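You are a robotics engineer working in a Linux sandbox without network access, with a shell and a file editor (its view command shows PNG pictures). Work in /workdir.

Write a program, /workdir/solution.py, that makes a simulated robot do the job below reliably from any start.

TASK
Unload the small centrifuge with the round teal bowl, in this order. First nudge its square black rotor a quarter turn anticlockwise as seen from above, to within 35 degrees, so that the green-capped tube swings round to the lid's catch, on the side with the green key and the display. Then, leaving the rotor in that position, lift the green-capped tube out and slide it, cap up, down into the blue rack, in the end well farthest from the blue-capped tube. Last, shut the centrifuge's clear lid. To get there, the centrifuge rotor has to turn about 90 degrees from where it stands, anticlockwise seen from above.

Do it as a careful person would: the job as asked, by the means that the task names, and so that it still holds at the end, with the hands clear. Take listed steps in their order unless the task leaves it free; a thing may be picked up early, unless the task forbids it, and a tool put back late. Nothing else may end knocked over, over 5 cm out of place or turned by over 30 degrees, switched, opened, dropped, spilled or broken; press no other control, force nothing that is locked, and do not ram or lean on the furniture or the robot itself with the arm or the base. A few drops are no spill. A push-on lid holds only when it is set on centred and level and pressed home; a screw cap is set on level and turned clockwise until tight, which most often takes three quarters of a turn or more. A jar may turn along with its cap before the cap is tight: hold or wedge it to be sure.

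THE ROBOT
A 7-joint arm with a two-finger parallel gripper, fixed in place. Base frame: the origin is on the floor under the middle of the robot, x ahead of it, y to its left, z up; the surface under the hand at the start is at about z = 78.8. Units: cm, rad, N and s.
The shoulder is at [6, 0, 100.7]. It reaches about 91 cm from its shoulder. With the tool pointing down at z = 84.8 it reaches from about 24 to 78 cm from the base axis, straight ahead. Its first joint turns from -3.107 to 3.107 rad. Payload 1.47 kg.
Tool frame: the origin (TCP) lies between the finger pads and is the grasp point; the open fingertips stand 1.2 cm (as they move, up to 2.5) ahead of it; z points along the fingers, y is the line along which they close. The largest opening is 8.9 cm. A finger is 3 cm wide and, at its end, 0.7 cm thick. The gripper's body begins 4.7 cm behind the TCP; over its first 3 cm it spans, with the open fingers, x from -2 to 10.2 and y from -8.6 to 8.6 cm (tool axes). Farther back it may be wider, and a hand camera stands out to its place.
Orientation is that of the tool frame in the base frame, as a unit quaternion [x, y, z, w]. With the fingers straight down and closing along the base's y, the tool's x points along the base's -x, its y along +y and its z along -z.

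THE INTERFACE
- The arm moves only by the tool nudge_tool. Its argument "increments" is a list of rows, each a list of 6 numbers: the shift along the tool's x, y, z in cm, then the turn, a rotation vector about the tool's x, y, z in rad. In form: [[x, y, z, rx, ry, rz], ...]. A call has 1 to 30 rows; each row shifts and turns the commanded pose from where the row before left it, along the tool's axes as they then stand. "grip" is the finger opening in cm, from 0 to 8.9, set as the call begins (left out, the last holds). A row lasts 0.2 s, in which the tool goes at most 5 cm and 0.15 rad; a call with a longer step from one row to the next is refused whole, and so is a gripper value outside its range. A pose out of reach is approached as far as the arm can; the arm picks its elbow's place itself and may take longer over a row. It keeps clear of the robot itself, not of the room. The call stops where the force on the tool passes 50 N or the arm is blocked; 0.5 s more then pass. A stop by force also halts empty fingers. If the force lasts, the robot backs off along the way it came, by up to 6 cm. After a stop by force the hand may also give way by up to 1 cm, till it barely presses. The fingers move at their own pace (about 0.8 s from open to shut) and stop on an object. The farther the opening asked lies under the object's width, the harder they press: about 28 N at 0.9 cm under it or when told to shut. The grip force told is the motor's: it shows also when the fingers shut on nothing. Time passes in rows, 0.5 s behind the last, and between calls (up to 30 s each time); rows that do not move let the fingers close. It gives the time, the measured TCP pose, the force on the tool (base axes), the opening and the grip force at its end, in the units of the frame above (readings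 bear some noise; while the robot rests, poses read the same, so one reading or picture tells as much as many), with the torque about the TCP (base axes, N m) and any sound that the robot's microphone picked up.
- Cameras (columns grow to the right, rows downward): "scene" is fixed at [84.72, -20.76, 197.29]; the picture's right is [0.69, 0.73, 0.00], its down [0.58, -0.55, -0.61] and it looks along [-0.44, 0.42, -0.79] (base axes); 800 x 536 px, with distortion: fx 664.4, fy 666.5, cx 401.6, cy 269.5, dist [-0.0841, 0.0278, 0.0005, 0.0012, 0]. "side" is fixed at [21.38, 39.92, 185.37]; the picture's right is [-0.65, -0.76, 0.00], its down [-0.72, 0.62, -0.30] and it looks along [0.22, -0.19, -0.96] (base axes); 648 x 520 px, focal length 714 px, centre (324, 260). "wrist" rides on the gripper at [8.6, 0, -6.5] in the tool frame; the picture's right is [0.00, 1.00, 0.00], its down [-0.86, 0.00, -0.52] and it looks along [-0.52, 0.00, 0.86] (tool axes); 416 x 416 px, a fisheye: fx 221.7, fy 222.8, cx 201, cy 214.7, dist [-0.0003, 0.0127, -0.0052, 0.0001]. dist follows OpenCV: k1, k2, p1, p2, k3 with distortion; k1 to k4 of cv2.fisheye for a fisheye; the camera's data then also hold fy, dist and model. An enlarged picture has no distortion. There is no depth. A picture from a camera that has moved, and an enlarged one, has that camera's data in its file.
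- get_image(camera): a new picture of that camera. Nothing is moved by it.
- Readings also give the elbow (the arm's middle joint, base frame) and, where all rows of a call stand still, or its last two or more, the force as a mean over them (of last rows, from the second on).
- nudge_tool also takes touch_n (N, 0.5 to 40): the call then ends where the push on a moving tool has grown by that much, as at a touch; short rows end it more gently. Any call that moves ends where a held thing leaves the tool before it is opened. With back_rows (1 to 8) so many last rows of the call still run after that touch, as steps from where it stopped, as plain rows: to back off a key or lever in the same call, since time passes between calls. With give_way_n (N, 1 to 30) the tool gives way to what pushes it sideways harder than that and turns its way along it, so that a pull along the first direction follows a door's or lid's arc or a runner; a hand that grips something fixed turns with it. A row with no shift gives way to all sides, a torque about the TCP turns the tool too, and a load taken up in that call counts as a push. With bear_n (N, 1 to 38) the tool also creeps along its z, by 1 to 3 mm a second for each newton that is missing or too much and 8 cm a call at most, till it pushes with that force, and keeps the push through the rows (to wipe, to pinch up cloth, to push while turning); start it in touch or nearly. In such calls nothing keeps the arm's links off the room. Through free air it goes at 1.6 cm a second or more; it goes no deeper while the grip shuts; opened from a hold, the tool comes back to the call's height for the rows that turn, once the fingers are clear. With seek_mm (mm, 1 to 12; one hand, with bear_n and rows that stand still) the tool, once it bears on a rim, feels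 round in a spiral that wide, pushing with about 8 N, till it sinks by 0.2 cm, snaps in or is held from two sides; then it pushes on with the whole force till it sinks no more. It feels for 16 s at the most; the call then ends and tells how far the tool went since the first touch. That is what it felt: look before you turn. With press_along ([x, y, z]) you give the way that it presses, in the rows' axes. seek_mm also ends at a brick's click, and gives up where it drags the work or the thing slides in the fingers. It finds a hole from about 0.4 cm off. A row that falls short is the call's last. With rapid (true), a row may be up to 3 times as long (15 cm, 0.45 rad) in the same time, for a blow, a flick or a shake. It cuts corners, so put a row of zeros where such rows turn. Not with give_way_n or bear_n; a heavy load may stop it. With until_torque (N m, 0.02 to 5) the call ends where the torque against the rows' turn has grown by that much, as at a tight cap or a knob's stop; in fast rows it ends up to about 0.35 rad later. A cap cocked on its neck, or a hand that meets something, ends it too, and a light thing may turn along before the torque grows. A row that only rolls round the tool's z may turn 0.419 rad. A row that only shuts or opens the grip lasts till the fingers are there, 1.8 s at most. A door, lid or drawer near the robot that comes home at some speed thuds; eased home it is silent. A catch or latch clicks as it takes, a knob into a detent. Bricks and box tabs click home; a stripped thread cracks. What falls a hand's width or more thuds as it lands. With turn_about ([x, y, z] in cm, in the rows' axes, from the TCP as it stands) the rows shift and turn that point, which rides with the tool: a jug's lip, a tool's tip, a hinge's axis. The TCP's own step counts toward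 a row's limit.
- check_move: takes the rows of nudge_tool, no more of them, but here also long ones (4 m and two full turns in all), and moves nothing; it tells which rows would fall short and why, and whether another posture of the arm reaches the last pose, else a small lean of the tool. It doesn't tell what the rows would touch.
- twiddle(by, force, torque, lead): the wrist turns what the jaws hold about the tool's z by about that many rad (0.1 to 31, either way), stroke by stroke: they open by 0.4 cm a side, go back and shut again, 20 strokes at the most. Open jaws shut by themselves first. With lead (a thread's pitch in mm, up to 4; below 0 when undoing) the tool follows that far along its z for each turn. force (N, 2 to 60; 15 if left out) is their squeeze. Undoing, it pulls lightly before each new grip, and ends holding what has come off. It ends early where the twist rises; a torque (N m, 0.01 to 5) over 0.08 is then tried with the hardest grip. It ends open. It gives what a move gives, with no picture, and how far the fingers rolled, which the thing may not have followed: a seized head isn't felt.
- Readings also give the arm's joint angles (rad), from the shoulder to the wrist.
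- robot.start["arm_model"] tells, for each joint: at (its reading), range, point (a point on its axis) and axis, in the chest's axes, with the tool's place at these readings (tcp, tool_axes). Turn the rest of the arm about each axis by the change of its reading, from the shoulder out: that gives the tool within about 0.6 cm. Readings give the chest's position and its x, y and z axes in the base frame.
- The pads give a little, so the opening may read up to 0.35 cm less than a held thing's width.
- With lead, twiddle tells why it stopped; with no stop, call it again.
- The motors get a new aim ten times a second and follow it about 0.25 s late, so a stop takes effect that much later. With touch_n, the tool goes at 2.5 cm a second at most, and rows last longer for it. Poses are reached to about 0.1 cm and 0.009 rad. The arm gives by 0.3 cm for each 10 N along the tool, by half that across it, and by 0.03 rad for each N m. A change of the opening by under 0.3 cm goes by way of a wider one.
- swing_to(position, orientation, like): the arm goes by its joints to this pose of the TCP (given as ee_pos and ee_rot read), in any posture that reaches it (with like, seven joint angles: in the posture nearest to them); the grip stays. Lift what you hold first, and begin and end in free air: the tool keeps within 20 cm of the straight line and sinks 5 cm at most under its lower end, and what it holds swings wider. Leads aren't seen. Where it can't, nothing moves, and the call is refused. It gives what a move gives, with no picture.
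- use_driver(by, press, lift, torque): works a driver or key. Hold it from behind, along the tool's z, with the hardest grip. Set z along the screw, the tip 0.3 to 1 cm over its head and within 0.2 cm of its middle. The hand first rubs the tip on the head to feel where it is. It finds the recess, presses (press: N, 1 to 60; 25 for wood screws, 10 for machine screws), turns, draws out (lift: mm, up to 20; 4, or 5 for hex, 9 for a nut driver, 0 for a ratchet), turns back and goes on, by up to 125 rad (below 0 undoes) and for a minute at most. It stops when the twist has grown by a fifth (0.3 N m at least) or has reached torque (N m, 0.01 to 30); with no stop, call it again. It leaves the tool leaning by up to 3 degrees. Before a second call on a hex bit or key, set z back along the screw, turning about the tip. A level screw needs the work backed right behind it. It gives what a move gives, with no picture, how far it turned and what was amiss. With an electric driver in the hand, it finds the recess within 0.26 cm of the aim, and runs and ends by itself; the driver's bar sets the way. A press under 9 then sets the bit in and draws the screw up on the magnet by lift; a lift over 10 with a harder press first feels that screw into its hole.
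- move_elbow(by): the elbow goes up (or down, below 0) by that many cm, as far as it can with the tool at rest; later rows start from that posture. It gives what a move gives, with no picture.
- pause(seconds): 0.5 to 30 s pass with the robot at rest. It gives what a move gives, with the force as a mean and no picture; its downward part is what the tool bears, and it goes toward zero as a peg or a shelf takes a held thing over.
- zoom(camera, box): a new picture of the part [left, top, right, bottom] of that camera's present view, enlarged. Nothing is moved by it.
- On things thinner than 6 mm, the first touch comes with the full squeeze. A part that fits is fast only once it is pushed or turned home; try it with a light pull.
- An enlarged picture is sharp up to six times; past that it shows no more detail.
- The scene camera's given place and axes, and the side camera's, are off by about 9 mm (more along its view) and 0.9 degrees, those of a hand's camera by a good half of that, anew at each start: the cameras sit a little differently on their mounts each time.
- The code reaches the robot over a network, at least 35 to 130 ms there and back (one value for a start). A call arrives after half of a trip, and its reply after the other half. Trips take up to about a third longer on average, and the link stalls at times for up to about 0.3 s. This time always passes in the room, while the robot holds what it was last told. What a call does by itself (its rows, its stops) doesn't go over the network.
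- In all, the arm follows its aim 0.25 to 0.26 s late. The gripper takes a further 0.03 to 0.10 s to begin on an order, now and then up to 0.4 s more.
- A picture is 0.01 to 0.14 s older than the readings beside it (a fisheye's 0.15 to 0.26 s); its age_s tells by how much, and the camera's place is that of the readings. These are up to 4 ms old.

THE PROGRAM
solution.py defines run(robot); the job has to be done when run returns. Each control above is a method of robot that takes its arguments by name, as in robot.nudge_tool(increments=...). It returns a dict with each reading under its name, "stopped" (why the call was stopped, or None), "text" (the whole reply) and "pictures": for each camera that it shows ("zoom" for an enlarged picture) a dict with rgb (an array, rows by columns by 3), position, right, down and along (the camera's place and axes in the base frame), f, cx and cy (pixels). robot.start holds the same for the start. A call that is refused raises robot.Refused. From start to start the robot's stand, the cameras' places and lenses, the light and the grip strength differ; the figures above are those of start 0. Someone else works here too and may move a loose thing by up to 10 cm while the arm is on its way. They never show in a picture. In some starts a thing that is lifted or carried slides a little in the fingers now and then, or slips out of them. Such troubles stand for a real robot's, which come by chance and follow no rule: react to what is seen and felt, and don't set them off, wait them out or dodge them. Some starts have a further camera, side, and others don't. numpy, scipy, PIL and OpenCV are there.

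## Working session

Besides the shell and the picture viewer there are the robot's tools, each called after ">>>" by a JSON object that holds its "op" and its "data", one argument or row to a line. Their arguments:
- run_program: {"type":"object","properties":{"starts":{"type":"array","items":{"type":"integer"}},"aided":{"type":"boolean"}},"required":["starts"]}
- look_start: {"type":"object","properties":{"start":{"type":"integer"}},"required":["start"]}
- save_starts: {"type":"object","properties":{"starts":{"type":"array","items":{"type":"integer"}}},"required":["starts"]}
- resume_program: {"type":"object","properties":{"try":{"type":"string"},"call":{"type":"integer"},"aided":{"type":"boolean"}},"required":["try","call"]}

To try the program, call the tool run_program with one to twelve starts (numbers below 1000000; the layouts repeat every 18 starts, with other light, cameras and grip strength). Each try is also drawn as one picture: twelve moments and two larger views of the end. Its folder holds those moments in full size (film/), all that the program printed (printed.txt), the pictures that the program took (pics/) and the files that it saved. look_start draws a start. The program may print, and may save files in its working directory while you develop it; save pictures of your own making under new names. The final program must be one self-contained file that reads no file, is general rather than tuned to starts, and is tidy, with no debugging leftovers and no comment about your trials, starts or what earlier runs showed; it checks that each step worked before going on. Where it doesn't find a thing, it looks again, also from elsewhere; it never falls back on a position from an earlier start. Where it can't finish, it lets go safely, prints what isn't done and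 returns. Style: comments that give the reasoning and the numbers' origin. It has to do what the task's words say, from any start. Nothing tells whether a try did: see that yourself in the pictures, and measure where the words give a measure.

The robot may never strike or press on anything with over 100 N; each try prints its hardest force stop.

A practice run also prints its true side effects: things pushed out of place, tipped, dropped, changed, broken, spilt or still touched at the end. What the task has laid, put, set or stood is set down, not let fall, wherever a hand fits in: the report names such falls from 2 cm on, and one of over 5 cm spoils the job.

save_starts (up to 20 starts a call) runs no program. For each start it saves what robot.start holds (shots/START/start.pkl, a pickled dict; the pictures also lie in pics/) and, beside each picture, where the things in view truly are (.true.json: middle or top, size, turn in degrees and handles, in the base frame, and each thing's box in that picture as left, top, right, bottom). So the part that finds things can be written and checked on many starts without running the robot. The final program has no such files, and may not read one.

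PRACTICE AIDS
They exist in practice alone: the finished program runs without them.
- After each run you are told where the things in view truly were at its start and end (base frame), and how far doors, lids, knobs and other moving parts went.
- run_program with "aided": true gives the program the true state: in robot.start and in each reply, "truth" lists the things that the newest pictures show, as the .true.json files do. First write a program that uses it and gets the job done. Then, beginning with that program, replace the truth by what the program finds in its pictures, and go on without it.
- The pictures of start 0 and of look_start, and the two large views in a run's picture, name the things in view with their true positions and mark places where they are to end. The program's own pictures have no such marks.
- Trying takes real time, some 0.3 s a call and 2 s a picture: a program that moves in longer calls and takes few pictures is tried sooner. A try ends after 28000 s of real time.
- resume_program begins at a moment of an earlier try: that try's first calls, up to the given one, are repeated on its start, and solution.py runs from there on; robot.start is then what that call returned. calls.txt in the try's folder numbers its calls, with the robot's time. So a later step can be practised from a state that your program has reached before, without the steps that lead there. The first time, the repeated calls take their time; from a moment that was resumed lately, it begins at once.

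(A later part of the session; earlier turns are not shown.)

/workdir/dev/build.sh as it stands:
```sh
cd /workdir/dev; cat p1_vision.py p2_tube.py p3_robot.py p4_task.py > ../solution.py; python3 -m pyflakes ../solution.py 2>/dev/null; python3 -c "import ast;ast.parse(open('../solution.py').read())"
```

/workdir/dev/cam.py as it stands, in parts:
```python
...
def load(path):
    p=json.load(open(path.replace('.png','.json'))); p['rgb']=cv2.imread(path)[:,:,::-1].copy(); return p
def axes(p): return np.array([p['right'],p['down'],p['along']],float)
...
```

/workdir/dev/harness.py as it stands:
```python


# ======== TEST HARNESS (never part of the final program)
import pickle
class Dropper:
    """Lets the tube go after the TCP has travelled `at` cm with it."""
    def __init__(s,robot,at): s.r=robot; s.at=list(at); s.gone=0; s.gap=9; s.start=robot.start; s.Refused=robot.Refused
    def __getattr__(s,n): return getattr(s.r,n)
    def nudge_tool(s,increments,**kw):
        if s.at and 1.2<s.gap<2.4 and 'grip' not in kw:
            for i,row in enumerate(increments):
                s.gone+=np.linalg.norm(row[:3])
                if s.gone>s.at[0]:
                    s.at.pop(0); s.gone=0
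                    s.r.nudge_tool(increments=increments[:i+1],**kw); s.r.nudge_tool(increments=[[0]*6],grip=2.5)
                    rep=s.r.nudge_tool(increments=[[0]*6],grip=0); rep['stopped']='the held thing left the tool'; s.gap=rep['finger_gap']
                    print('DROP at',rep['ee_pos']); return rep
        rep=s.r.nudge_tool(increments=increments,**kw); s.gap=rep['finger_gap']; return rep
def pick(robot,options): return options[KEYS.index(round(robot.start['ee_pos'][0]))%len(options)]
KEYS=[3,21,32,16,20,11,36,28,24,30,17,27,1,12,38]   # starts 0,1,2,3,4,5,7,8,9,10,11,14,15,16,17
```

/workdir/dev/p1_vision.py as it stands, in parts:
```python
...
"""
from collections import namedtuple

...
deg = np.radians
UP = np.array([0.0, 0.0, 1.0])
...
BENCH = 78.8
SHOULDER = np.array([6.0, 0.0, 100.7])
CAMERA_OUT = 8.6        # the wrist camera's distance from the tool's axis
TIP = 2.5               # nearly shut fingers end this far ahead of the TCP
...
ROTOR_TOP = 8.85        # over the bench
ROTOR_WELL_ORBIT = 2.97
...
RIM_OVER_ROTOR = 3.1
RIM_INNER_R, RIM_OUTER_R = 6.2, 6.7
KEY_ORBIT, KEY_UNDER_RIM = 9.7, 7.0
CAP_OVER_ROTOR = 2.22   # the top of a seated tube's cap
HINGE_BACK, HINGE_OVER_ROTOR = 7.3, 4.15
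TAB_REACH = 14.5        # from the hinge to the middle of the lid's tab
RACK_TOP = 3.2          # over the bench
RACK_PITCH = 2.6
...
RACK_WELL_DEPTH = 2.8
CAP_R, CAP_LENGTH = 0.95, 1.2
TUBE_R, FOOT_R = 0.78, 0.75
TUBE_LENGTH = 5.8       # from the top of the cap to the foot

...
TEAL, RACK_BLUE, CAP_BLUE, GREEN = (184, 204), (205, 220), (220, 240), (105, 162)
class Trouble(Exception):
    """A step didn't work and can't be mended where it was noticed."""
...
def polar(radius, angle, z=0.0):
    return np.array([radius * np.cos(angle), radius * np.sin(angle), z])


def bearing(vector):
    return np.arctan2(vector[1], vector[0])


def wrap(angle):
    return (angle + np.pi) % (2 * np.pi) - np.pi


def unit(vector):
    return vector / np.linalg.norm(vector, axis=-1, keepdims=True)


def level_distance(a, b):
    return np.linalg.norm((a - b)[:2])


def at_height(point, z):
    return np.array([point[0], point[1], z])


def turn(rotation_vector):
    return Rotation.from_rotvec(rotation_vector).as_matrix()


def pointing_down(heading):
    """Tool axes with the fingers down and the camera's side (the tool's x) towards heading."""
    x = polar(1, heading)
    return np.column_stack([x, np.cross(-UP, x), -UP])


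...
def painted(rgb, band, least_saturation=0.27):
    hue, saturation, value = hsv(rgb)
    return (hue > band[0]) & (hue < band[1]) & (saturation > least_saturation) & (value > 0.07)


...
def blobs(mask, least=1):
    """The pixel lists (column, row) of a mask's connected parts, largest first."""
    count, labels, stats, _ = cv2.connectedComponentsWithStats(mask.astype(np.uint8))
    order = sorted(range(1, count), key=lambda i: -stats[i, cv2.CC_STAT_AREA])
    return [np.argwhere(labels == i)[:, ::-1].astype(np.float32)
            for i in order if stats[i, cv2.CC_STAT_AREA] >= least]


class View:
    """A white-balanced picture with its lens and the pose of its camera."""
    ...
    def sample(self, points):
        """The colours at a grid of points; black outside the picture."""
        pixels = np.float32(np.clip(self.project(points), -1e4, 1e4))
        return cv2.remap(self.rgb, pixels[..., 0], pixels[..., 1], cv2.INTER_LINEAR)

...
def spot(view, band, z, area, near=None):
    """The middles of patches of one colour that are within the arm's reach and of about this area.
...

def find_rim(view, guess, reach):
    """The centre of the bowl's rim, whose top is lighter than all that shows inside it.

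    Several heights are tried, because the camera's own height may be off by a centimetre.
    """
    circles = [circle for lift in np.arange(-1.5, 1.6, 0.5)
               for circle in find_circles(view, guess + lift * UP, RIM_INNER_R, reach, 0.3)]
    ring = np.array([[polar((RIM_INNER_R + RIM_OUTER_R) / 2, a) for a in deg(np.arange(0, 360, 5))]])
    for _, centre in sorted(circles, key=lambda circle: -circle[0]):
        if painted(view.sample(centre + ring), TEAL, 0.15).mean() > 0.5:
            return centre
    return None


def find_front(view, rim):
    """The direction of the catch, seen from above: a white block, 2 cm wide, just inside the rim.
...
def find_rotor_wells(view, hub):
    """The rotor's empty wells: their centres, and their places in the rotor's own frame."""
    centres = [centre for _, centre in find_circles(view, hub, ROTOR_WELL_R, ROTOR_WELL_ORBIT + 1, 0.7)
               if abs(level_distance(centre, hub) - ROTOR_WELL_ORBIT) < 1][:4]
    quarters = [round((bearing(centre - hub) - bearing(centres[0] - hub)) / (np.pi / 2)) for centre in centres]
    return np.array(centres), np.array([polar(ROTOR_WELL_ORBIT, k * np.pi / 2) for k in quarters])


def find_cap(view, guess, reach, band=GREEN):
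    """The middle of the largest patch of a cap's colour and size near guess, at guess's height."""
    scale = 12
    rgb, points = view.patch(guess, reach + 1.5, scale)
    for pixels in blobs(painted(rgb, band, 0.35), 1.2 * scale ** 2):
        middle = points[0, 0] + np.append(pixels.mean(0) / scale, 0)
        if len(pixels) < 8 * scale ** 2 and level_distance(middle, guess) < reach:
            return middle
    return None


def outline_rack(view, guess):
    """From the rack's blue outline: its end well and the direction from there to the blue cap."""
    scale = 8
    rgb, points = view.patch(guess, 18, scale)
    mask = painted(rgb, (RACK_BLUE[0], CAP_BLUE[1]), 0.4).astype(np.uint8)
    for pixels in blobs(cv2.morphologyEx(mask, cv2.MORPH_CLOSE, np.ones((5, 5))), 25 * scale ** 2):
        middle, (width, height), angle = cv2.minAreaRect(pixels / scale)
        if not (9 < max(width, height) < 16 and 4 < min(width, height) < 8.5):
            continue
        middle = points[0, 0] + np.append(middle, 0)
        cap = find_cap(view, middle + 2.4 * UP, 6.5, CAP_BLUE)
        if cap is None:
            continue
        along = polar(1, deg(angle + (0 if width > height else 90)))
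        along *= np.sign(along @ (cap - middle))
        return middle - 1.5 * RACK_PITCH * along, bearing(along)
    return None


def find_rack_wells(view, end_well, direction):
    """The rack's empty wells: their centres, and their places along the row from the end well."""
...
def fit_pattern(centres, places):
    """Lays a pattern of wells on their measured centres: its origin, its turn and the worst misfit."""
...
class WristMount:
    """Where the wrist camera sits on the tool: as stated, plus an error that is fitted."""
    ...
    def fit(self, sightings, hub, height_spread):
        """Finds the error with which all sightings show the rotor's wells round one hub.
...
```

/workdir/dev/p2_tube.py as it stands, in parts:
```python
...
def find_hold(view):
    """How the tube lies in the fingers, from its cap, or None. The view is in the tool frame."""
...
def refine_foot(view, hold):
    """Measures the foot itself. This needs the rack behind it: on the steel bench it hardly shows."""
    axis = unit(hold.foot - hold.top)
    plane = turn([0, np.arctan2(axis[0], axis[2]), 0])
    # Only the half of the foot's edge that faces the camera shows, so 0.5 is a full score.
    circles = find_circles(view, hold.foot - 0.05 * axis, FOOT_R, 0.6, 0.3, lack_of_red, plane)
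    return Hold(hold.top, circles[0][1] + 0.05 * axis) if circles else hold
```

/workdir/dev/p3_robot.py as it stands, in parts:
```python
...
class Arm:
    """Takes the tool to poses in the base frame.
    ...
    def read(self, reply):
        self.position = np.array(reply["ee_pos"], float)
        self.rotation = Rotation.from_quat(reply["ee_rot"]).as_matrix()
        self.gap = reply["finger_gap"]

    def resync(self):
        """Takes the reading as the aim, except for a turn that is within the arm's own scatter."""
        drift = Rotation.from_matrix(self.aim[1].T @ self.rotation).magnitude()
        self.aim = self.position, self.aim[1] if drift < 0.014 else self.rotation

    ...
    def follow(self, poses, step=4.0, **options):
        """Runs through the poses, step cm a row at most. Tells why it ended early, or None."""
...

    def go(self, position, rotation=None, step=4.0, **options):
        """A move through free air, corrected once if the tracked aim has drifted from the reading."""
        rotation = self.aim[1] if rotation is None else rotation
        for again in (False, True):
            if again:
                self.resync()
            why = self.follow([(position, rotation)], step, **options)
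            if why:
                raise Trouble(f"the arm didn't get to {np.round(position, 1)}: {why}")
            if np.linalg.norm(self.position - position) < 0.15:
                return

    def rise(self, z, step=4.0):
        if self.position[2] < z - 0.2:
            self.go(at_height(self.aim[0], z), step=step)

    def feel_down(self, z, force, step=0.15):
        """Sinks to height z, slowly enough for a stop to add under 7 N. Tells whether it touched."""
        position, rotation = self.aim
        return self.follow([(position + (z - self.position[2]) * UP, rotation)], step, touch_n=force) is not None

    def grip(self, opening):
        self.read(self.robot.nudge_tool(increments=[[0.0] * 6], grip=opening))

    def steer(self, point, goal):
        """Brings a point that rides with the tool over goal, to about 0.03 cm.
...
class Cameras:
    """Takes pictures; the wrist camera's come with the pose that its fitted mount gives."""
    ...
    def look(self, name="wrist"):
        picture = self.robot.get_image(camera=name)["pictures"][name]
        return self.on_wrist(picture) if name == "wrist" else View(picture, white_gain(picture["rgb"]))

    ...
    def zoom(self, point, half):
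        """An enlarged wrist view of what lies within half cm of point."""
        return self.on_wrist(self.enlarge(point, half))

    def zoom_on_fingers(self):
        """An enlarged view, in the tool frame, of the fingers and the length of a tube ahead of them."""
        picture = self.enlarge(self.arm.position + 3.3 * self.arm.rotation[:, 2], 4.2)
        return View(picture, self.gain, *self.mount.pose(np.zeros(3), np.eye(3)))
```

View /tmp/m.png

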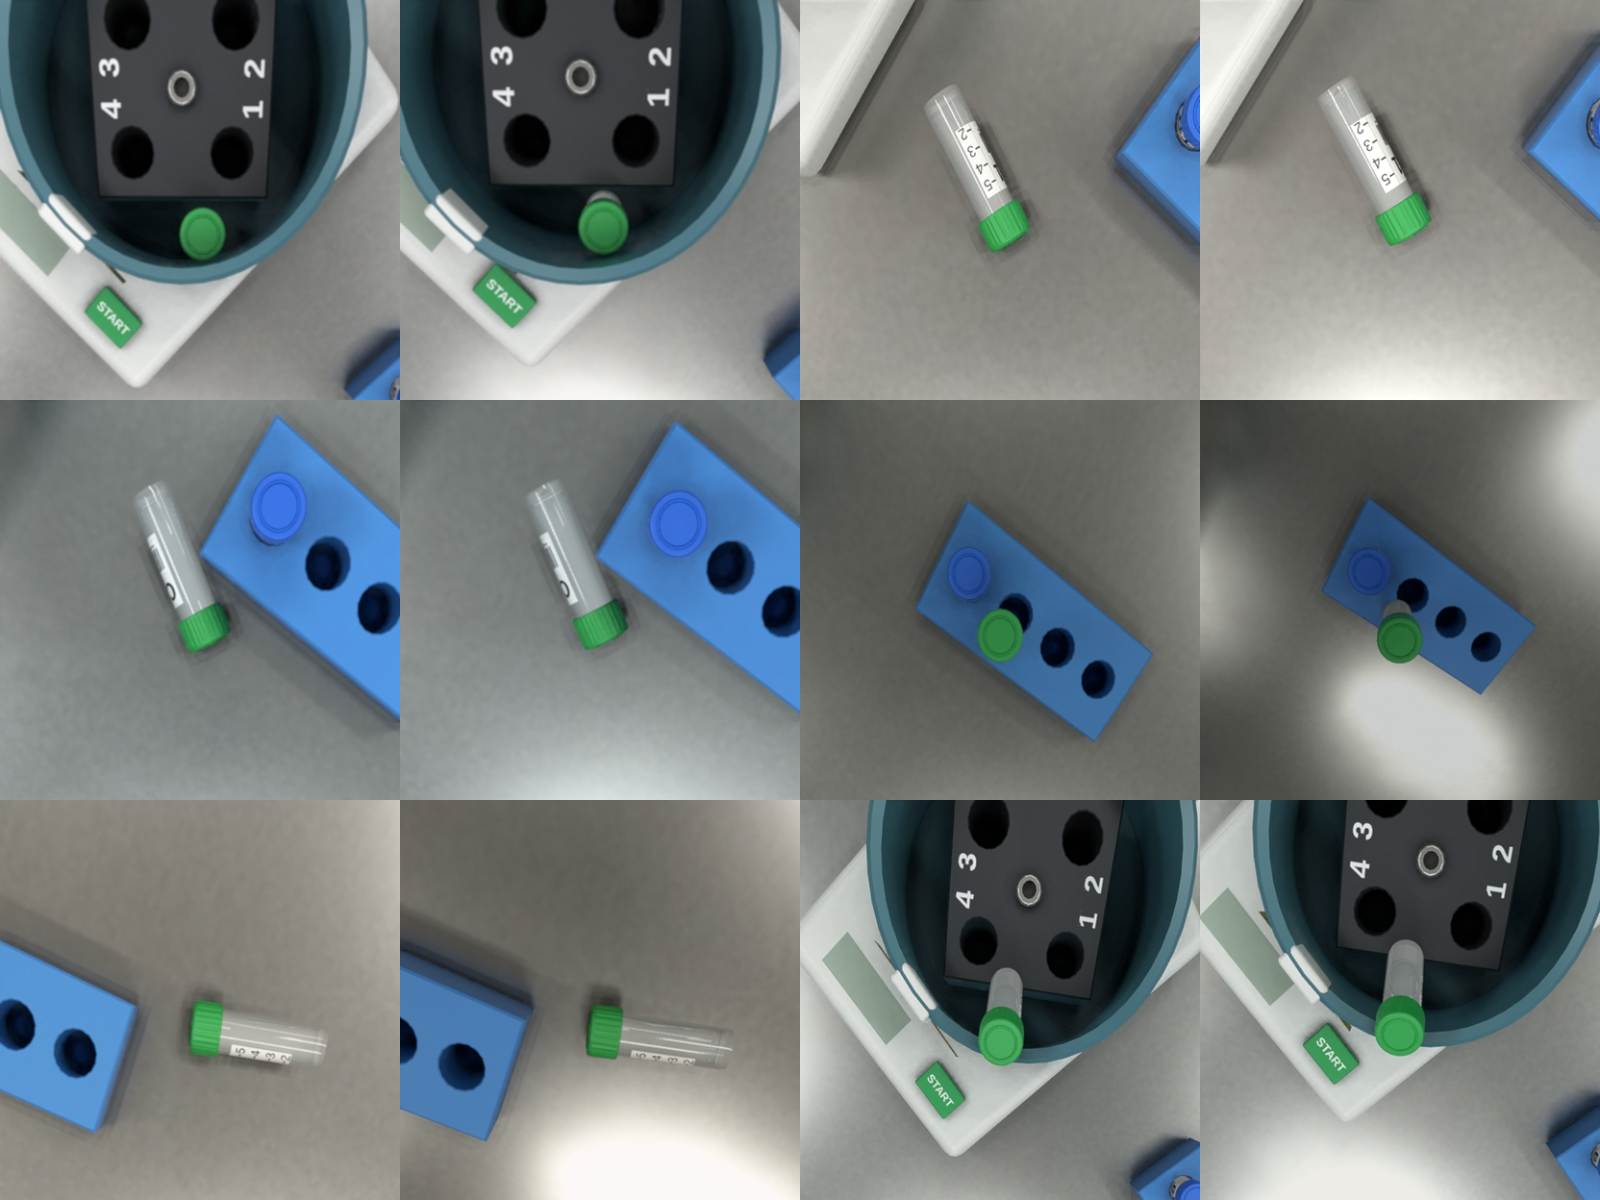

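View /workdir/start0/pics/000_scene.png

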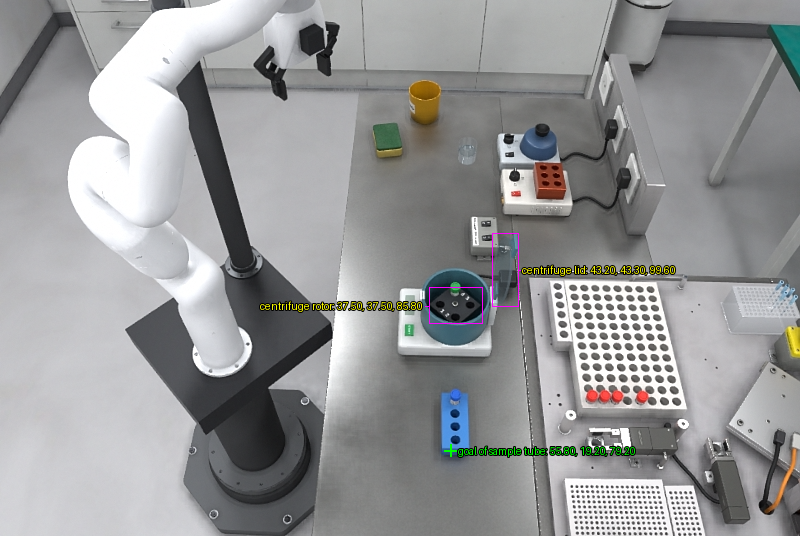

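```bash
cd /workdir/dev; mkdir -p v1; cp p1_vision.py p2_tube.py p3_robot.py p4_task.py v1/
python3 - <<'E'
import re
s=open('p1_vision.py').read()
s=s.replace('''KEY_ORBIT, KEY_UNDER_RIM = 9.7, 7.0
''','''KEY_ORBIT, KEY_UNDER_RIM = 9.7, 7.0
KEY_TURN = deg(22)      # from the catch to the green key, anticlockwise
''')
s=s.replace('''TUBE_R, FOOT_R = 0.78, 0.75
''','''FOOT_R = 0.75
''')
s=s.replace('''def pointing_down(heading):''','''def meeting_point(lines):
    """The point nearest to several lines of sight, each an origin and a unit direction."""
    across = [np.eye(3) - np.outer(ray, ray) for _, ray in lines]
    return np.linalg.solve(sum(across), sum(a @ origin for a, (origin, _) in zip(across, lines)))


def pointing_down(heading):''')
s=s.replace('''def find_rim(view, guess, reach):''','''def spot_cap(view, near=None):
    return spot(view, GREEN, BENCH + 5, 3.2, near)


def find_rim(view, guess, reach):''')
old=s[s.index('def find_cap(view'):s.index('def outline_rack')]
new='''def cap_patches(view, guess, reach, band=GREEN):
    """The patches of a cap's colour and size (1.2 to 8 square cm) near guess, largest first.

    Each is a list of points at guess's height.
    """
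    scale = 12
    rgb, points = view.patch(guess, reach + 1.5, scale)
    patches = [points[0, 0] + np.pad(pixels, ((0, 0), (0, 1))) / scale
               for pixels in blobs(painted(rgb, band, 0.35), 1.2 * scale ** 2) if len(pixels) < 8 * scale ** 2]
    return [patch for patch in patches if level_distance(patch.mean(0), guess) < reach]


def find_cap(view, guess, reach, band=GREEN):
    """The middle of the cap near guess, at guess's height, or None."""
    patches = cap_patches(view, guess, reach, band)
    return patches[0].mean(0) if patches else None


def lying_heading(view, patch):
    """From a cap's patch, seen from straight above: the direction to the foot, or None if the tube stands.

    A lying cap shows shorter than it is wide. The body is on the side that shows glints and print.
    """
    _, sides, angle = cv2.minAreaRect(np.float32(patch[:, :2]))
    if min(sides) > CAP_R + CAP_LENGTH / 2:
        return None

    def streaks(heading):
        along, across = np.mgrid[1:TUBE_LENGTH - 1:0.1, -FOOT_R:FOOT_R:0.1][..., None]
        strip = view.sample(patch.mean(0) + along * polar(1, heading) + across * polar(1, heading + np.pi / 2))
        return abs(np.diff(strip.min(-1))).mean()

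    heading = deg(angle + (0 if sides[0] < sides[1] else 90))
    return max(heading, heading + np.pi, key=streaks)


def find_free_spot(view, near):
    """The plainest place on the bench within 13 cm of near: things show edges, the bare steel doesn't."""
    scale = 3
    rgb, points = view.patch(near, 30, scale)
    edges = ((rgb - cv2.GaussianBlur(rgb, (0, 0), 1.5)) ** 2).sum(-1)
    # The hand needs about 12 cm of room, which is twice the blur's width.
    clutter = cv2.GaussianBlur(edges, (0, 0), 6 * scale)
    clutter[np.linalg.norm(points - near, axis=-1) > 13] = np.inf
    return points.reshape(-1, 3)[clutter.argmin()]


'''
s=s.replace(old,new)
open('p1_vision.py','w').write(s)

s=open('p3_robot.py').read()
s=s.replace('''    def go(self, position, rotation=None, step=4.0, **options):
        """A move through free air, corrected once if the tracked aim has drifted from the reading."""
        rotation = self.aim[1] if rotation is None else rotation
        for again in (False, True):
            if again:
                self.resync()
            why = self.follow([(position, rotation)], step, **options)
''','''    def way_to(self, position, rotation):
        """The poses that lead there. The last joint can't roll the camera through the shoulder's side."""
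        rolls = [wrap(bearing(axes[:, 0]) - bearing(place - SHOULDER)) for place, axes in (self.aim, (position, rotation))]
        if abs(rolls[1] - rolls[0]) < deg(150):
            return [(position, rotation)]
        halfway = (self.aim[0] + position) / 2
        return [(halfway, pointing_down(bearing(halfway - SHOULDER) + np.mean(rolls))), (position, rotation)]

    def go(self, position, rotation=None, step=4.0, **options):
        """A move through free air, corrected once if the tracked aim has drifted from the reading."""
        rotation = self.aim[1] if rotation is None else rotation
        for again in (False, True):
            if again:
                self.resync()
            why = self.follow(self.way_to(position, rotation), step, **options)
''')
open('p3_robot.py','w').write(s)
E
cat > p4_task.py <<'E'


# ---------------------------------------------------------------- the job

HIGH = BENCH + 36           # a height for the TCP at which the fingertips clear the open lid by 4 cm
AJAR = 3.4                  # an opening that passes the cap and still fits into the bowl
GUARD = 8                   # a push that ends a move towards things; well over the force's noise
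ROTOR_TOLERANCE = deg(10)   # well inside the task's 35 degrees
ROLL_LIMIT = deg(152)       # the last joint's range, less what it needs when the tool leans

# The rack: the middle of the goal well's mouth, and the direction from there to the blue cap.
Rack = namedtuple("Rack", "well direction")


def within_wrist_range(heading, place, room=0.0):
    """The nearest heading that the last joint allows over place, with room to roll clockwise from it."""
    outward = bearing(place - SHOULDER)
    roll = wrap(heading - outward - room / 2) + room / 2
    return outward + np.clip(roll, room - ROLL_LIMIT, ROLL_LIMIT)


def upright(hold, heading):
    """The tool axes that stand the held tube upright, with the camera's side towards heading."""
    axis = hold.foot - hold.top
    return pointing_down(heading) @ turn([0, -np.arctan2(axis[0], axis[2]), 0])


class Job:
    """The three steps. Each begins by looking, so that it can be begun again after a trouble."""

    def __init__(self, robot):
        self.arm = Arm(robot)
        self.cameras = Cameras(robot, self.arm)
        self.hub = None         # the middle of the rotor's top
        self.front = None       # the direction from there to the catch
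        self.rack = None
        self.sightings = []     # the survey's views, kept until a touch has checked their height

    # ------------------------------------------------------------ getting about

    def holding(self):
        """Is the opening about that of the cap (1.9 cm) or of the tube under it (1.6 cm)?"""
        return 1.1 < self.arm.gap < 2.4

    def hop(self, position, rotation, **options):
        """Goes up, over the open lid and down again. A held tube reaches 4 cm past the fingertips."""
        level = max(HIGH + (4 if self.holding() else 0), position[2])
        self.arm.rise(level)
        self.arm.go(at_height(position, level), rotation, **options)
        if position[2] < level:
            self.arm.go(position, rotation, touch_n=GUARD)

    def look_down_on(self, place):
        """Puts the wrist camera straight above place, with the shut fingers on the robot's side."""
        rotation = pointing_down(bearing(place - SHOULDER) + deg(45))
        self.hop(at_height(place - CAMERA_OUT * rotation[:, 0], HIGH), rotation, grip=0)

    def guesses(self, spotter, near=None):
        """Yields rough places of a thing: from each camera, and then again with the arm elsewhere."""
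        for lookout in (None, deg(80), deg(40), deg(0)):
            if lookout is not None:
                self.hop(at_height(SHOULDER + polar(38, lookout), HIGH + 5), pointing_down(lookout + deg(60)))
            for name in self.cameras.names:
                yield from spotter(self.cameras.look(name), near)

    # ------------------------------------------------------------ the rotor

    def find_centrifuge(self):
        """Finds the hub and the catch, with the wrist camera straight above the bowl."""
        height = BENCH + ROTOR_TOP if self.hub is None else self.hub[2]
        for guess in self.guesses(spot_bowl, self.hub):
            rim = at_height(guess, height + RIM_OVER_ROTOR)
            for _ in range(3):
                self.look_down_on(rim)
                view = self.cameras.look()
                rim = find_rim(view, rim, 13)
                if rim is None or level_distance(rim, view.origin) < 3:
                    break
            front = None if rim is None else find_front(self.cameras.zoom(rim, 10), rim)
            if front is not None:
                self.hub, self.front = at_height(rim, height), front
                return
        raise Trouble("no camera shows the centrifuge")

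    def work_heading(self):
        """The camera's side away from the lid, as far as that leaves the wrist room for a stroke."""
        return within_wrist_range(self.front, self.hub, room=deg(105))

    def work_pose(self, lift=11, roll=0.0):
        """The TCP over the rotor's front well; from 11 cm up, the camera sees the whole rotor."""
        return self.hub + polar(ROTOR_WELL_ORBIT, self.front, lift), pointing_down(self.work_heading() - roll)

    def survey(self):
        """Sees the rotor's wells from three poses, which fixes the camera's mount and the hub."""
        self.find_centrifuge()
        self.sightings = []
        # The first look is from above; the others differ in height and by a quarter roll.
        for pose in (None, self.work_pose(lift=14), self.work_pose(roll=deg(90))):
            if pose is not None:
                self.arm.go(at_height(pose[0], self.arm.aim[0][2]), pose[1])
                self.arm.go(*pose, touch_n=GUARD)
            view = self.cameras.zoom(self.hub + 2 * UP, 9)
            rim = find_rim(view, self.hub + RIM_OVER_ROTOR * UP, 2.5)
            centres, places = ([], []) if rim is None else find_rotor_wells(view, rim - RIM_OVER_ROTOR * UP)
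            if len(centres) < 2:
                raise Trouble("the rotor's wells don't show")
            rays = unit(centres - view.origin) @ view.axes.T
            self.sightings.append((self.arm.position, self.arm.rotation, rays, places))
            self.hub, misfit = self.cameras.mount.fit(self.sightings, at_height(rim, BENCH + ROTOR_TOP), 0.2)
        # Four times what a well's centre is good for: more means that something has moved.
        if misfit > 0.06:
            raise Trouble("the views of the rotor don't agree")

    def see_rotor(self):
        """Measures the hub afresh. Gives the direction of one well, and that of the tube's well or None."""
        for _ in range(3):
            view = self.cameras.zoom(self.hub + 2 * UP, 8.5)
            centres, places = find_rotor_wells(view, self.hub)
            if len(centres) >= 2:
                hub, angle, misfit = fit_pattern(centres, places)
                if misfit < 0.1 and level_distance(hub, self.hub) < 1:
                    self.hub = hub
                    # The wells give the exact angle; the cap only tells which well is the tube's.
                    taken = [well for well in angle + np.pi / 2 * np.arange(4)
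                             if find_cap(view, self.cap_in_rotor(well), 0.7) is not None]
                    return angle, taken[0] if taken else None
            self.find_centrifuge()
            self.hop(*self.work_pose())
        raise Trouble("the rotor's wells don't show")

    def cap_in_rotor(self, well):
        """The middle of the cap of a tube that stands in the well in that direction."""
        return self.hub + polar(ROTOR_WELL_ORBIT, well, CAP_OVER_ROTOR - CAP_LENGTH / 2)

    def stroke_rotor(self, tube, sweep):
        """Sets the shut fingertips on the rotor, a quarter turn ahead of the tube, and swings them round."""
        heading = self.work_heading() - max(sweep, 0)

        def pose(angle, z):
            tip = self.hub + polar(ROTOR_WELL_ORBIT, tube + np.pi / 2 + angle)
            return at_height(tip, z), pointing_down(heading + angle)

        contact = self.hub[2] + TIP
        self.arm.go(*pose(0, contact + 6), grip=0)
        self.arm.go(*pose(0, contact + 2), touch_n=GUARD)
        if not self.arm.feel_down(contact - 2, 3):
            raise Trouble("the fingertips don't find the rotor")
        # The touch gives the rotor's height better than the views did, and with it the mount.
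        contact = self.arm.position[2]
        self.hub[2] = contact - TIP
        if self.sightings:
            self.cameras.mount.fit(self.sightings, self.hub, 0.03)
            self.sightings = []
        # The rotor runs freely, so the friction of a light push takes it along.
        angles = np.linspace(0, sweep, 2 + int(abs(sweep) / deg(5)))[1:]
        self.arm.follow([pose(angle, contact) for angle in angles], bear_n=4)
        self.arm.resync()
        self.arm.rise(contact + 6)
        self.arm.go(*self.work_pose())

    def turn_rotor(self):
        self.survey()
        for _ in range(4):
            _, tube = self.see_rotor()
            if tube is None:
                raise Trouble("no green cap shows in the rotor")
            # Anticlockwise, unless a stroke has overshot.
            sweep = wrap(self.front - tube - np.pi / 2) + np.pi / 2
            if abs(sweep) < ROTOR_TOLERANCE:
                return
            self.stroke_rotor(tube, min(sweep, deg(100)))
        raise Trouble("the rotor doesn't follow the fingers")

    def keep_rotor(self):
        """Checks that the emptied well still faces the catch, and turns it back if it has been jogged."""
        for _ in range(3):
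            drift = wrap(4 * (self.see_rotor()[0] - self.front)) / 4
            if abs(drift) < 2 * ROTOR_TOLERANCE:
                return
            self.hop(*self.work_pose())
            self.stroke_rotor(self.front + drift, -drift)
        raise Trouble("the rotor doesn't stay in its position")

    # ------------------------------------------------------------ the rack

    def bench(self):
        """The bench's height, from the rotor's, which the fingers have felt."""
        return self.hub[2] - ROTOR_TOP

    def find_rack(self):
        """Finds the rack and ends over it, from another side each time in case a well is hidden."""
        near = None if self.rack is None else self.rack.well
        for guess, roll in zip(self.guesses(spot_rack, near), cycle(deg([90, 0, 150]))):
            self.hop(at_height(guess, BENCH + 26), pointing_down(bearing(guess - SHOULDER) + roll))
            if self.see_rack(guess):
                return
        raise Trouble("no camera shows the rack")

    def see_rack(self, near):
        """Looks for the rack from where the hand is. Tells whether it showed."""
        rough = outline_rack(self.cameras.look(), at_height(near, self.bench() + RACK_TOP))
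        return rough is not None and self.measure_rack(Rack(*rough))

    def measure_rack(self, rack):
        """Measures the wells of a roughly known rack. Tells whether they fit its pitch."""
        view = self.cameras.zoom(rack.well + polar(RACK_PITCH, rack.direction), 6.5)
        centres, places = find_rack_wells(view, *rack)
        if len(centres) < 2:
            return False
        well, direction, misfit = fit_pattern(centres, places)
        if misfit < 0.12:
            self.rack = Rack(well, direction)
        return misfit < 0.12

    def seat(self):
        """Where the top of the cap is when the tube stands in the goal well."""
        return self.rack.well + (TUBE_LENGTH - RACK_WELL_DEPTH) * UP

    def tube_in_rack(self):
        """From over the rack: does the green cap show at its seat?"""
        cap = self.seat() - CAP_LENGTH / 2 * UP
        return find_cap(self.cameras.zoom(cap, 4), cap, 0.5) is not None

    # ------------------------------------------------------------ taking and leaving the tube

    def pinch(self, cap, rotation):
        """Takes the cap, whose middle is given, from above. Gives that middle in the tool frame."""
        # In the rotor, this leaves 0.25 cm under the fingertips, and the pads take the whole cap.
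        grasp = cap - (TIP + 0.25 - CAP_OVER_ROTOR + CAP_LENGTH / 2) * rotation[:, 2]
        self.arm.go(grasp + 3.5 * UP, rotation, grip=AJAR)
        if self.arm.feel_down(grasp[2], 4, step=0.3):
            # Beside a lying tube the tips meet the bench about 1 cm early; on the cap itself, 2 cm.
            if self.arm.position[2] > grasp[2] + 1.5:
                raise Trouble("the fingers don't pass the cap")
            self.arm.rise(self.arm.position[2] + 0.3)
        self.arm.grip(0)
        if not self.holding():
            raise Trouble("the fingers don't get hold of the tube")
        # The pads have centred it between them.
        held = self.arm.rotation.T @ (cap - self.arm.position) * [1, 0, 1]
        # Slowly for as long as the tube may be in a well.
        self.arm.rise(self.arm.position[2] + 4, step=0.6)
        return held

    def release(self):
        """Lowers the tube till it bears on the bench, and lets go. Gives the tool's pose at that moment."""
        if not self.arm.feel_down(self.bench() + 1, 2.5):
            raise Trouble("the bench isn't under the tube")
        pose = self.arm.position, self.arm.rotation
        self.arm.grip(AJAR)
        self.arm.rise(self.arm.position[2] + 4, step=1.0)
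        return pose

    def set_aside(self):
        """Sets the held tube down on a free stretch of bench on the robot's side of the rack."""
        near = at_height(self.rack.well - polar(6, bearing(self.rack.well - SHOULDER)), self.bench())
        self.look_down_on(near)
        place = find_free_spot(self.cameras.look(), near)
        self.hop(place + (TUBE_LENGTH + 3) * UP, pointing_down(bearing(place - SHOULDER) + deg(90)))
        return self.release()

    def let_go(self):
        """Leaves nothing in the fingers, and lifts them clear."""
        self.arm.resync()
        if self.holding() and self.rack is not None:
            self.arm.rise(self.arm.position[2] + 4, step=0.6)
            self.set_aside()
        self.arm.grip(AJAR)
        self.arm.rise(HIGH, step=2.0)

    def find_stray(self):
        """Finds a tube that has slipped: its cap's middle, and the direction to its foot if it lies."""
        key = self.hub + polar(KEY_ORBIT, self.front + KEY_TURN, RIM_OVER_ROTOR - KEY_UNDER_RIM)
        for cap in self.guesses(spot_cap, (self.hub + self.rack.well) / 2):
            # A step sideways gives the height. It goes round the hub, so that the bowl hides nothing.
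            aside, lines = polar(12, bearing(cap - self.hub) + np.pi / 2), []
            for shift in (0, 1, 0):
                self.look_down_on(cap + shift * aside)
                view = self.cameras.zoom(cap, 8)
                patches = cap_patches(view, cap, 4)
                if not patches:
                    break
                patch = min(patches, key=lambda points: level_distance(points.mean(0), cap))
                lines.append((view.origin, unit(patch.mean(0) - view.origin)))
                cap = meeting_point(lines) if len(lines) > 1 else patch.mean(0)
                if np.linalg.norm(cap - key) < 1.5 or not 0 < cap[2] - self.bench() < 16:
                    break
            else:
                return cap, lying_heading(view, patch)
        raise Trouble("no camera shows the tube")

    def take_stray(self):
        """Takes a tube that has slipped, so that it hangs from the fingers by its cap again."""
        cap, heading = self.find_stray()
        out = level_distance(cap, self.hub)
        # A standing cap is pinched along the bowl's wall, which leaves the fingers most room.
        rotation = pointing_down(within_wrist_range(bearing(cap - self.hub) if heading is None else heading, cap))
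        if out < RIM_INNER_R and cap[2] < self.hub[2] + RIM_OVER_ROTOR + 1:
            # The corners of the open fingers need 2.1 cm from their middle to that wall.
            cap = cap - polar(max(out + 2.1 - RIM_INNER_R, 0), bearing(cap - self.hub))
        self.hop(cap + 6 * UP, rotation, grip=AJAR)
        held = self.pinch(cap, rotation)
        if heading is None:
            self.arm.rise(HIGH + 4, step=2.0)
        else:
            self.stand_up(held)

    def stand_up(self, held):
        """Turns a tube that lies across the fingers, foot on the camera's side, by two new grips.

        The hand can lean by 45 degrees either way before it meets the bench. So the tube is laid
        down, taken with the hand leaning one way, stood up with it leaning the other way, and taken from above.
        """
        position, rotation = self.set_aside()
        down = self.arm.aim[1]
        cap = position + rotation @ held
        held = self.pinch(cap, down @ turn([0, deg(45), 0]))
        self.arm.rise(cap[2] + TUBE_LENGTH + 3)
        # A lying tube slopes by 2 degrees, because its cap is wider than its foot.
        leaning = down @ turn([0, deg(-43), 0])
        self.arm.go(cap + TUBE_LENGTH * UP - leaning @ held, leaning, touch_n=GUARD)
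        position, rotation = self.release()
        self.pinch(position + rotation @ held, down)

    def take_tube(self):
        self.hop(*self.work_pose())
        _, tube = self.see_rotor()
        if tube is None:
            self.take_stray()
        else:
            self.pinch(self.cap_in_rotor(tube), self.work_pose()[1])
            self.arm.rise(self.hub[2] + RIM_OVER_ROTOR + TUBE_LENGTH + 4, step=1.5)

    # ------------------------------------------------------------ into the rack

    def see_hold(self, foot_too=False):
        """Measures how the tube lies in the fingers now; it may have slid since the last look."""
        view = self.cameras.zoom_on_fingers()
        hold = find_hold(view) if self.holding() else None
        if hold is None:
            raise Trouble("the tube doesn't hang in the fingers")
        return refine_foot(view, hold) if foot_too else hold

    def rack_pose(self, hold, lift):
        """The pose that stands the tube upright over the well, its foot lift over the mouth.

        The camera looks along the rack, turned by 25 degrees so that the blue cap hides no well.
        """
        rotation = upright(hold, within_wrist_range(self.rack.direction + deg(25), self.rack.well))
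        return self.rack.well + lift * UP - rotation @ hold.foot, rotation

    def carry_to_rack(self):
        """Brings the foot to 6 cm over the goal well, which is 3 cm over the blue cap. Gives the hold there."""
        hold = self.see_hold()
        for _ in range(3):
            position, rotation = self.rack_pose(hold, 6)
            if level_distance(self.arm.position, self.hub) < 10:
                # Out sideways first, so that the hand passes the open lid at a distance.
                side = polar(1, self.front + np.pi / 2)
                self.arm.go(self.arm.aim[0] + 15 * np.sign(side @ (position - self.hub)) * side, step=2.5)
            self.arm.rise(position[2])
            self.arm.go(at_height(position, self.arm.aim[0][2]), rotation, step=2.5)
            self.arm.go(position, rotation, step=2.5)
            expected = self.rack.well
            if not self.see_rack(expected):
                self.find_rack()
            elif level_distance(self.rack.well, expected) < 1.5:
                return self.see_hold()
        raise Trouble("the rack doesn't stay in one place")

    def insert(self):
        """Slides the held tube down the goal well, where its foot has only 0.1 cm of play."""
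        hold = self.carry_to_rack()
        # A foot that lands on the mouth's edge is lifted and aimed again: first at the middle,
        # because the arm's own scatter is as large as the play, then round about it.
        for offset in [np.zeros(3)] * 4 + [polar(r, a) for r in (0.1, 0.2) for a in deg([0, 180, 60, 240, 120, 300])]:
            touched = self.arm.follow([self.rack_pose(hold, 1.2)], step=1.0, touch_n=4)
            if touched or not self.measure_rack(self.rack):
                hold = self.carry_to_rack()
                continue
            hold = self.see_hold(foot_too=True)
            self.arm.go(*self.rack_pose(hold, 0.25), step=0.5)
            self.arm.steer(hold.foot, self.rack.well + self.arm.rotation @ offset)
            # The TCP's height when the foot is level with the mouth. Past the mouth's edge it may push harder.
            mouth = self.rack.well[2] - (self.arm.rotation @ hold.foot)[2]
            self.arm.feel_down(mouth - 0.6, 2.5)
            if self.arm.position[2] < mouth - 0.3:
                self.arm.feel_down(mouth - RACK_WELL_DEPTH - 0.5, 6)
            # The cap's height tells the depth even if the tube has slid in the fingers.
            cap = self.arm.position + self.arm.rotation @ self.see_hold().top
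            if cap[2] < self.seat()[2] + 0.4:
                return
            self.arm.rise(mouth + 1.2, step=0.5)
        raise Trouble("the tube doesn't go into the well")

    def move_tube(self):
        self.find_rack()
        # A tube that slips at the last moment falls into the well by itself.
        if self.tube_in_rack():
            return
        self.take_tube()
        self.insert()
        self.arm.grip(AJAR)
        self.arm.rise(self.arm.position[2] + 9, step=1.5)
        if not (self.see_rack(self.rack.well) and self.tube_in_rack()):
            raise Trouble("the tube doesn't show in the well")

    # ------------------------------------------------------------ the lid

    def lid_pose(self, angle):
        """The shut fingertips 1 cm behind the lid's tab, when the lid is open by angle.

        Behind the upright lid they lean outwards by up to 27 degrees, for the arm's reach.
        """
        hinge = self.hub + polar(-HINGE_BACK, self.front, HINGE_OVER_ROTOR)
        axis = polar(1, self.front - np.pi / 2)
        tip = hinge + turn(angle * axis) @ polar(TAB_REACH, self.front, 1.0)
        rotation = turn(-angle / 4 * axis) @ pointing_down(self.front - np.pi / 2)
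        return tip - TIP * rotation[:, 2], rotation

    def tab_at_catch(self):
        """From above: does the lid's teal tab show just outside the rim, over the white housing?"""
        self.look_down_on(self.hub)
        tab = self.hub + np.array([[polar(RIM_OUTER_R + out, self.front + angle, HINGE_OVER_ROTOR)
                                    for angle in deg([-6, 0, 6])] for out in (0.6, 0.9, 1.2)])
        return painted(self.cameras.zoom(self.hub, 11).sample(tab), TEAL).mean() > 0.6

    def shut_lid(self):
        self.find_centrifuge()
        self.keep_rotor()
        # The lid opens to 100 degrees; the fingers come down behind it and take it along its arc.
        self.hop(*self.lid_pose(deg(108)), grip=0)
        self.arm.follow([self.lid_pose(angle) for angle in deg(np.arange(104, 0, -4))], touch_n=10)
        # A shut lid's top is level with its hinge.
        home = self.hub[2] + HINGE_OVER_ROTOR + TIP
        for force in (6, 12):
            pressed = self.arm.feel_down(home - 1, force) and abs(self.arm.position[2] - home) < 0.3
            if not self.tab_at_catch():
                break
            if pressed:
                return
            self.hop(*self.lid_pose(deg(8)))
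        raise Trouble("the lid doesn't come home")


def attempt(robot, action):
    """Runs one action and tells whether it worked; if not, it prints why."""
    try:
        action()
        return True
    except (Trouble, robot.Refused) as why:
        print(f"Trouble in {action.__name__}: {why}.")
        return False


def run(robot):
    job = Job(robot)
    steps = [("turning the rotor", job.turn_rotor), ("moving the tube", job.move_tube), ("shutting the lid", job.shut_lid)]
    for done, (_, step) in enumerate(steps):
        for _ in range(4):
            if attempt(robot, step):
                break
            # Letting go can itself be cut short, by a tube that slips on the way.
            if not attempt(robot, job.let_go):
                attempt(robot, job.let_go)
        else:
            print(f"Not done: {', '.join(name for name, _ in steps[done:])}.")
            return
    print("Done: the rotor is turned, the tube stands in the rack and the lid is shut.")
E
sed -i 's/^from collections import namedtuple/from collections import namedtuple\nfrom itertools import cycle/' p1_vision.py
sh build.sh; cd ..
python3 - <<'E'
import pickle,numpy as np,sys
sys.path.insert(0,'/workdir')
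from solution import *
for s in (0,1,2,3,4,5,7,8):
    d=pickle.load(open(f'runs/019_start{s}/L.pkl','rb'))
    m=WristMount.__new__(WristMount); m.offset=d['off']; m.axes=d['axes']; m.error=d['mount']
    caps=[np.array(t['centre']) for t in d['L'][2]['truth'] if t['name']=='tube cap']
    tubes=[np.array(t['centre']) for t in d['L'][2]['truth'] if t['name']=='sample tube']
    key=[np.array(t['handles'][0]) for l in d['L'] for t in l['truth'] if t['name']=='centrifuge start key'][0]
    hub=d['hub']
    print(s,'key',np.round(key-(hub+polar(KEY_ORBIT,d['front']+KEY_TURN,RIM_OVER_ROTOR-KEY_UNDER_RIM)),2))
    for l in d['L']:
        v=View(l['full'],d['gain'],*m.pose(l['p'],l['R']))
        sp=spot_cap(v,hub)
        out=[l['tag'],np.round(sp,1).tolist()]
        if l['tag']=='mid':
            w=d['rack'][0]; near=at_height(w-polar(6,bearing(w-SHOULDER)),78.8); out.append(('free',np.round(find_free_spot(v,near)-w,1)))
        if 'zoom' in l:
            v=View(l['zoom'],d['gain'],*m.pose(l['p'],l['R']))
            for c in caps:
                P=cap_patches(v,c,1.5)
                if P:
                    h=lying_heading(v,P[0]); t=min(tubes,key=lambda t:np.linalg.norm(t-c))
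                    out.append((np.round(P[0].mean(0)-c,2),None if h is None else round(np.degrees(wrap(h))),round(np.degrees(bearing(t-c))),np.round(cv2.minAreaRect(np.float32(P[0][:,:2]))[1],2), round(level_distance(v.origin,c),1)))
        print('   ',*out)
E
```

```text
0 key [-0.02  0.11 -0.06]
    mid [[33.7, 28.7, 83.8], [33.2, 36.7, 83.8]] ('free', array([ -1.6, -14.5,  -3.2]))
    hub [[33.6, 28.8, 83.8], [34.9, 35.0, 83.8]] (array([-0.09, -0.08, -0.  ]), None, -36, array([2., 2.]), np.float64(3.1))
    over [[33.6, 28.7, 83.8], [35.2, 35.4, 83.8]] (array([-0.07, -0.07, -0.  ]), None, -36, array([2., 2.]), np.float64(0.1))
    close0 [[33.6, 28.8, 83.8], [35.3, 34.6, 83.8]] (array([-0.04, -0.1 , -0.  ]), None, -36, array([2.08, 1.92]), np.float64(4.6))
    close1 [[33.6, 28.6, 83.8], [36.1, 35.3, 83.8]] (array([ 0.  , -0.06, -0.  ]), None, -36, array([2., 2.]), np.float64(4.5))
1 key [-0.21  0.14 -0.03]
    mid [[33.8, 35.6, 83.8], [33.3, 43.5, 83.8]] ('free', array([ -0.3, -14.8,  -3.2]))
    hub [[33.7, 35.8, 83.8], [35.1, 42.0, 83.8]] (array([-0.06, -0.07, -0.  ]), None, 0, array([2., 2.]), np.float64(3.1))
    over [[35.5, 42.3, 83.8], [33.7, 35.7, 83.8]] (array([-0.01, -0.07, -0.  ]), None, 0, array([2., 2.]), np.float64(0.3))
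    close0 [[33.7, 35.8, 83.8], [35.7, 41.5, 83.8]] (array([ 0.02, -0.08, -0.  ]), None, 0, array([2.08, 1.92]), np.float64(4.9))
    close1 [[36.3, 42.4, 83.8], [33.6, 35.7, 83.8]] (array([-0.03, -0.01, -0.  ]), None, 0, array([2.05, 2.01]), np.float64(4.7))
2 key [-0.05 -0.01 -0.07]
    mid [[30.1, 32.2, 83.8]] ('free', array([  1.9, -13.3,  -3.2]))
    hub [[30.0, 32.3, 83.8], [33.1, 33.7, 83.8]] (array([-0.07,  0.02, -0.  ]), None, 90, array([2.17, 2.  ]), np.float64(5.5))
    over [[30.0, 32.3, 83.8]] (array([-0.09,  0.03, -0.  ]), None, 90, array([2.08, 2.  ]), np.float64(0.5))
    close0 [[30.0, 32.3, 83.8]] (array([-0.08,  0.  , -0.  ]), None, 90, array([2.17, 2.  ]), np.float64(4.1))
    close1 [[30.1, 32.1, 83.8]] (array([-0.02, -0.05, -0.  ]), None, 90, array([2.08, 2.08]), np.float64(4.1))
3 key [-0.14  0.01 -0.05]
    mid [[33.8, 28.6, 83.8], [36.9, 33.3, 83.8]] ('free', array([ -1.6, -14.5,  -3.2]))
    hub [[33.7, 28.8, 83.8], [38.5, 31.7, 83.8]] (array([ 0.1, -0.1,  0. ]), None, 0, array([2.08, 2.17]), np.float64(5.5))
    over [[33.7, 28.7, 83.8], [38.3, 32.6, 83.8]] (array([ 0.09, -0.01,  0.  ]), None, 0, array([2.08, 2.  ]), np.float64(0.4))
    close0 [[33.7, 28.8, 83.8], [38.3, 31.8, 83.8]] (array([ 0.08, -0.09,  0.  ]), None, 0, array([2., 2.]), np.float64(5.0))
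    close1 [[33.6, 28.7, 83.8], [39.0, 32.6, 83.8]] (array([0.08, 0.1 , 0.  ]), None, 0, array([2., 2.]), np.float64(4.9))
4 key [-0.01  0.05 -0.06]
    mid [[33.8, 35.7, 83.8], [42.9, 29.9, 83.8]] ('free', array([  2. , -13.5,  -3.2]))
    hub [[33.6, 35.8, 83.8]]
    over [[33.7, 35.7, 83.8], [42.5, 29.3, 83.8]] (array([-0.01,  0.04,  0.  ]), 117, 115, array([1.98, 1.34]), np.float64(0.8))
    close0 [[33.7, 35.8, 83.8], [42.5, 29.8, 83.8]] (array([-0.03,  0.  ,  0.  ]), 113, 115, array([1.98, 1.3 ]), np.float64(4.0))
    close1 [[33.5, 35.5, 83.8], [41.9, 29.2, 83.8]] (array([-0.09, -0.04,  0.  ]), 113, 115, array([1.97, 1.29]), np.float64(4.1))
5 key [-0.12  0.03 -0.05]
    mid [[30.2, 32.2, 83.8], [43.3, 25.9, 83.8]] ('free', array([ -0.4, -14.6,  -3.2]))
    hub [[30.1, 32.4, 83.8]]
    over [[30.2, 32.2, 83.8], [43.4, 25.2, 83.8]] (array([-0.02, -0.04,  0.  ]), 104, 105, array([1.98, 1.31]), np.float64(0.4))
    close0 [[30.2, 32.3, 83.8], [43.5, 25.7, 83.8]] (array([-0.04, -0.05,  0.  ]), 104, 105, array([1.98, 1.27]), np.float64(4.5))
    close1 [[30.2, 32.0, 83.8], [43.0, 25.2, 83.8]] (array([-0.  , -0.11,  0.  ]), 103, 105, array([1.99, 1.28]), np.float64(4.5))
7 key [-0.17  0.08 -0.04]
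    mid [[33.6, 35.8, 83.8], [51.4, 28.7, 83.8]] ('free', array([  1. , -14.1,  -3.2]))
    hub [[33.5, 35.8, 83.8], [52.3, 27.7, 83.8]]
    over [[33.7, 35.7, 83.8], [51.1, 29.3, 83.8]] (array([-0.05, -0.07,  0.  ]), None, 0, array([1.83, 1.92]), np.float64(0.7))
    close0 [[33.9, 35.7, 83.8], [51.0, 28.3, 83.8]] (array([ 0.01, -0.09,  0.  ]), None, 0, array([2.  , 1.83]), np.float64(4.1))
    close1 [[51.9, 29.0, 83.8]] (array([ 0.03, -0.02,  0.  ]), None, 0, array([1.83, 2.08]), np.float64(4.2))
8 key [-0.08  0.07 -0.06]
    mid [[30.2, 32.1, 83.8], [56.0, 22.4, 83.8]] ('free', array([ -0.4, -14.6,  -3.2]))
    hub [[30.1, 32.3, 83.8], [55.1, 23.3, 83.8]]
    over [[30.4, 32.1, 83.8], [57.5, 21.5, 83.8]] (array([ 0.08, -0.07,  0.  ]), -31, -30, array([1.97, 1.31]), np.float64(0.5))
    close0 [[57.8, 22.2, 83.8]] (array([ 0.06, -0.05,  0.  ]), -27, -30, array([1.98, 1.34]), np.float64(4.2))
    close1 [[56.8, 21.7, 83.8]] (array([ 0.07, -0.05,  0.  ]), None, -30, array([1.94, 1.59]), np.float64(4.2))
```

```bash
cd /workdir; sed -i 's/return spot(view, GREEN, BENCH + 5, 3.2, near)/return spot(view, GREEN, BENCH + 7, 3.3, near)/' dev/p1_vision.py
cat > dev/h_drop.py <<'E'
_run=run
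def run(robot):
    at=pick(robot,OPTIONS)
    print('drop at',at)
    _run(Dropper(robot,at))
E
cat > dev/test.sh <<'E'
# usage: sh dev/test.sh harnessfile 'OPTIONS=...'
sh /workdir/dev/build.sh; cd /workdir; cat dev/harness.py dev/$1 >> solution.py; echo "$2" >> solution.py
E
sh dev/test.sh h_drop.py 'OPTIONS=[[5],[41],[12],[14],[17],[22],[30],[41]]'
```

```text
(no output)
```

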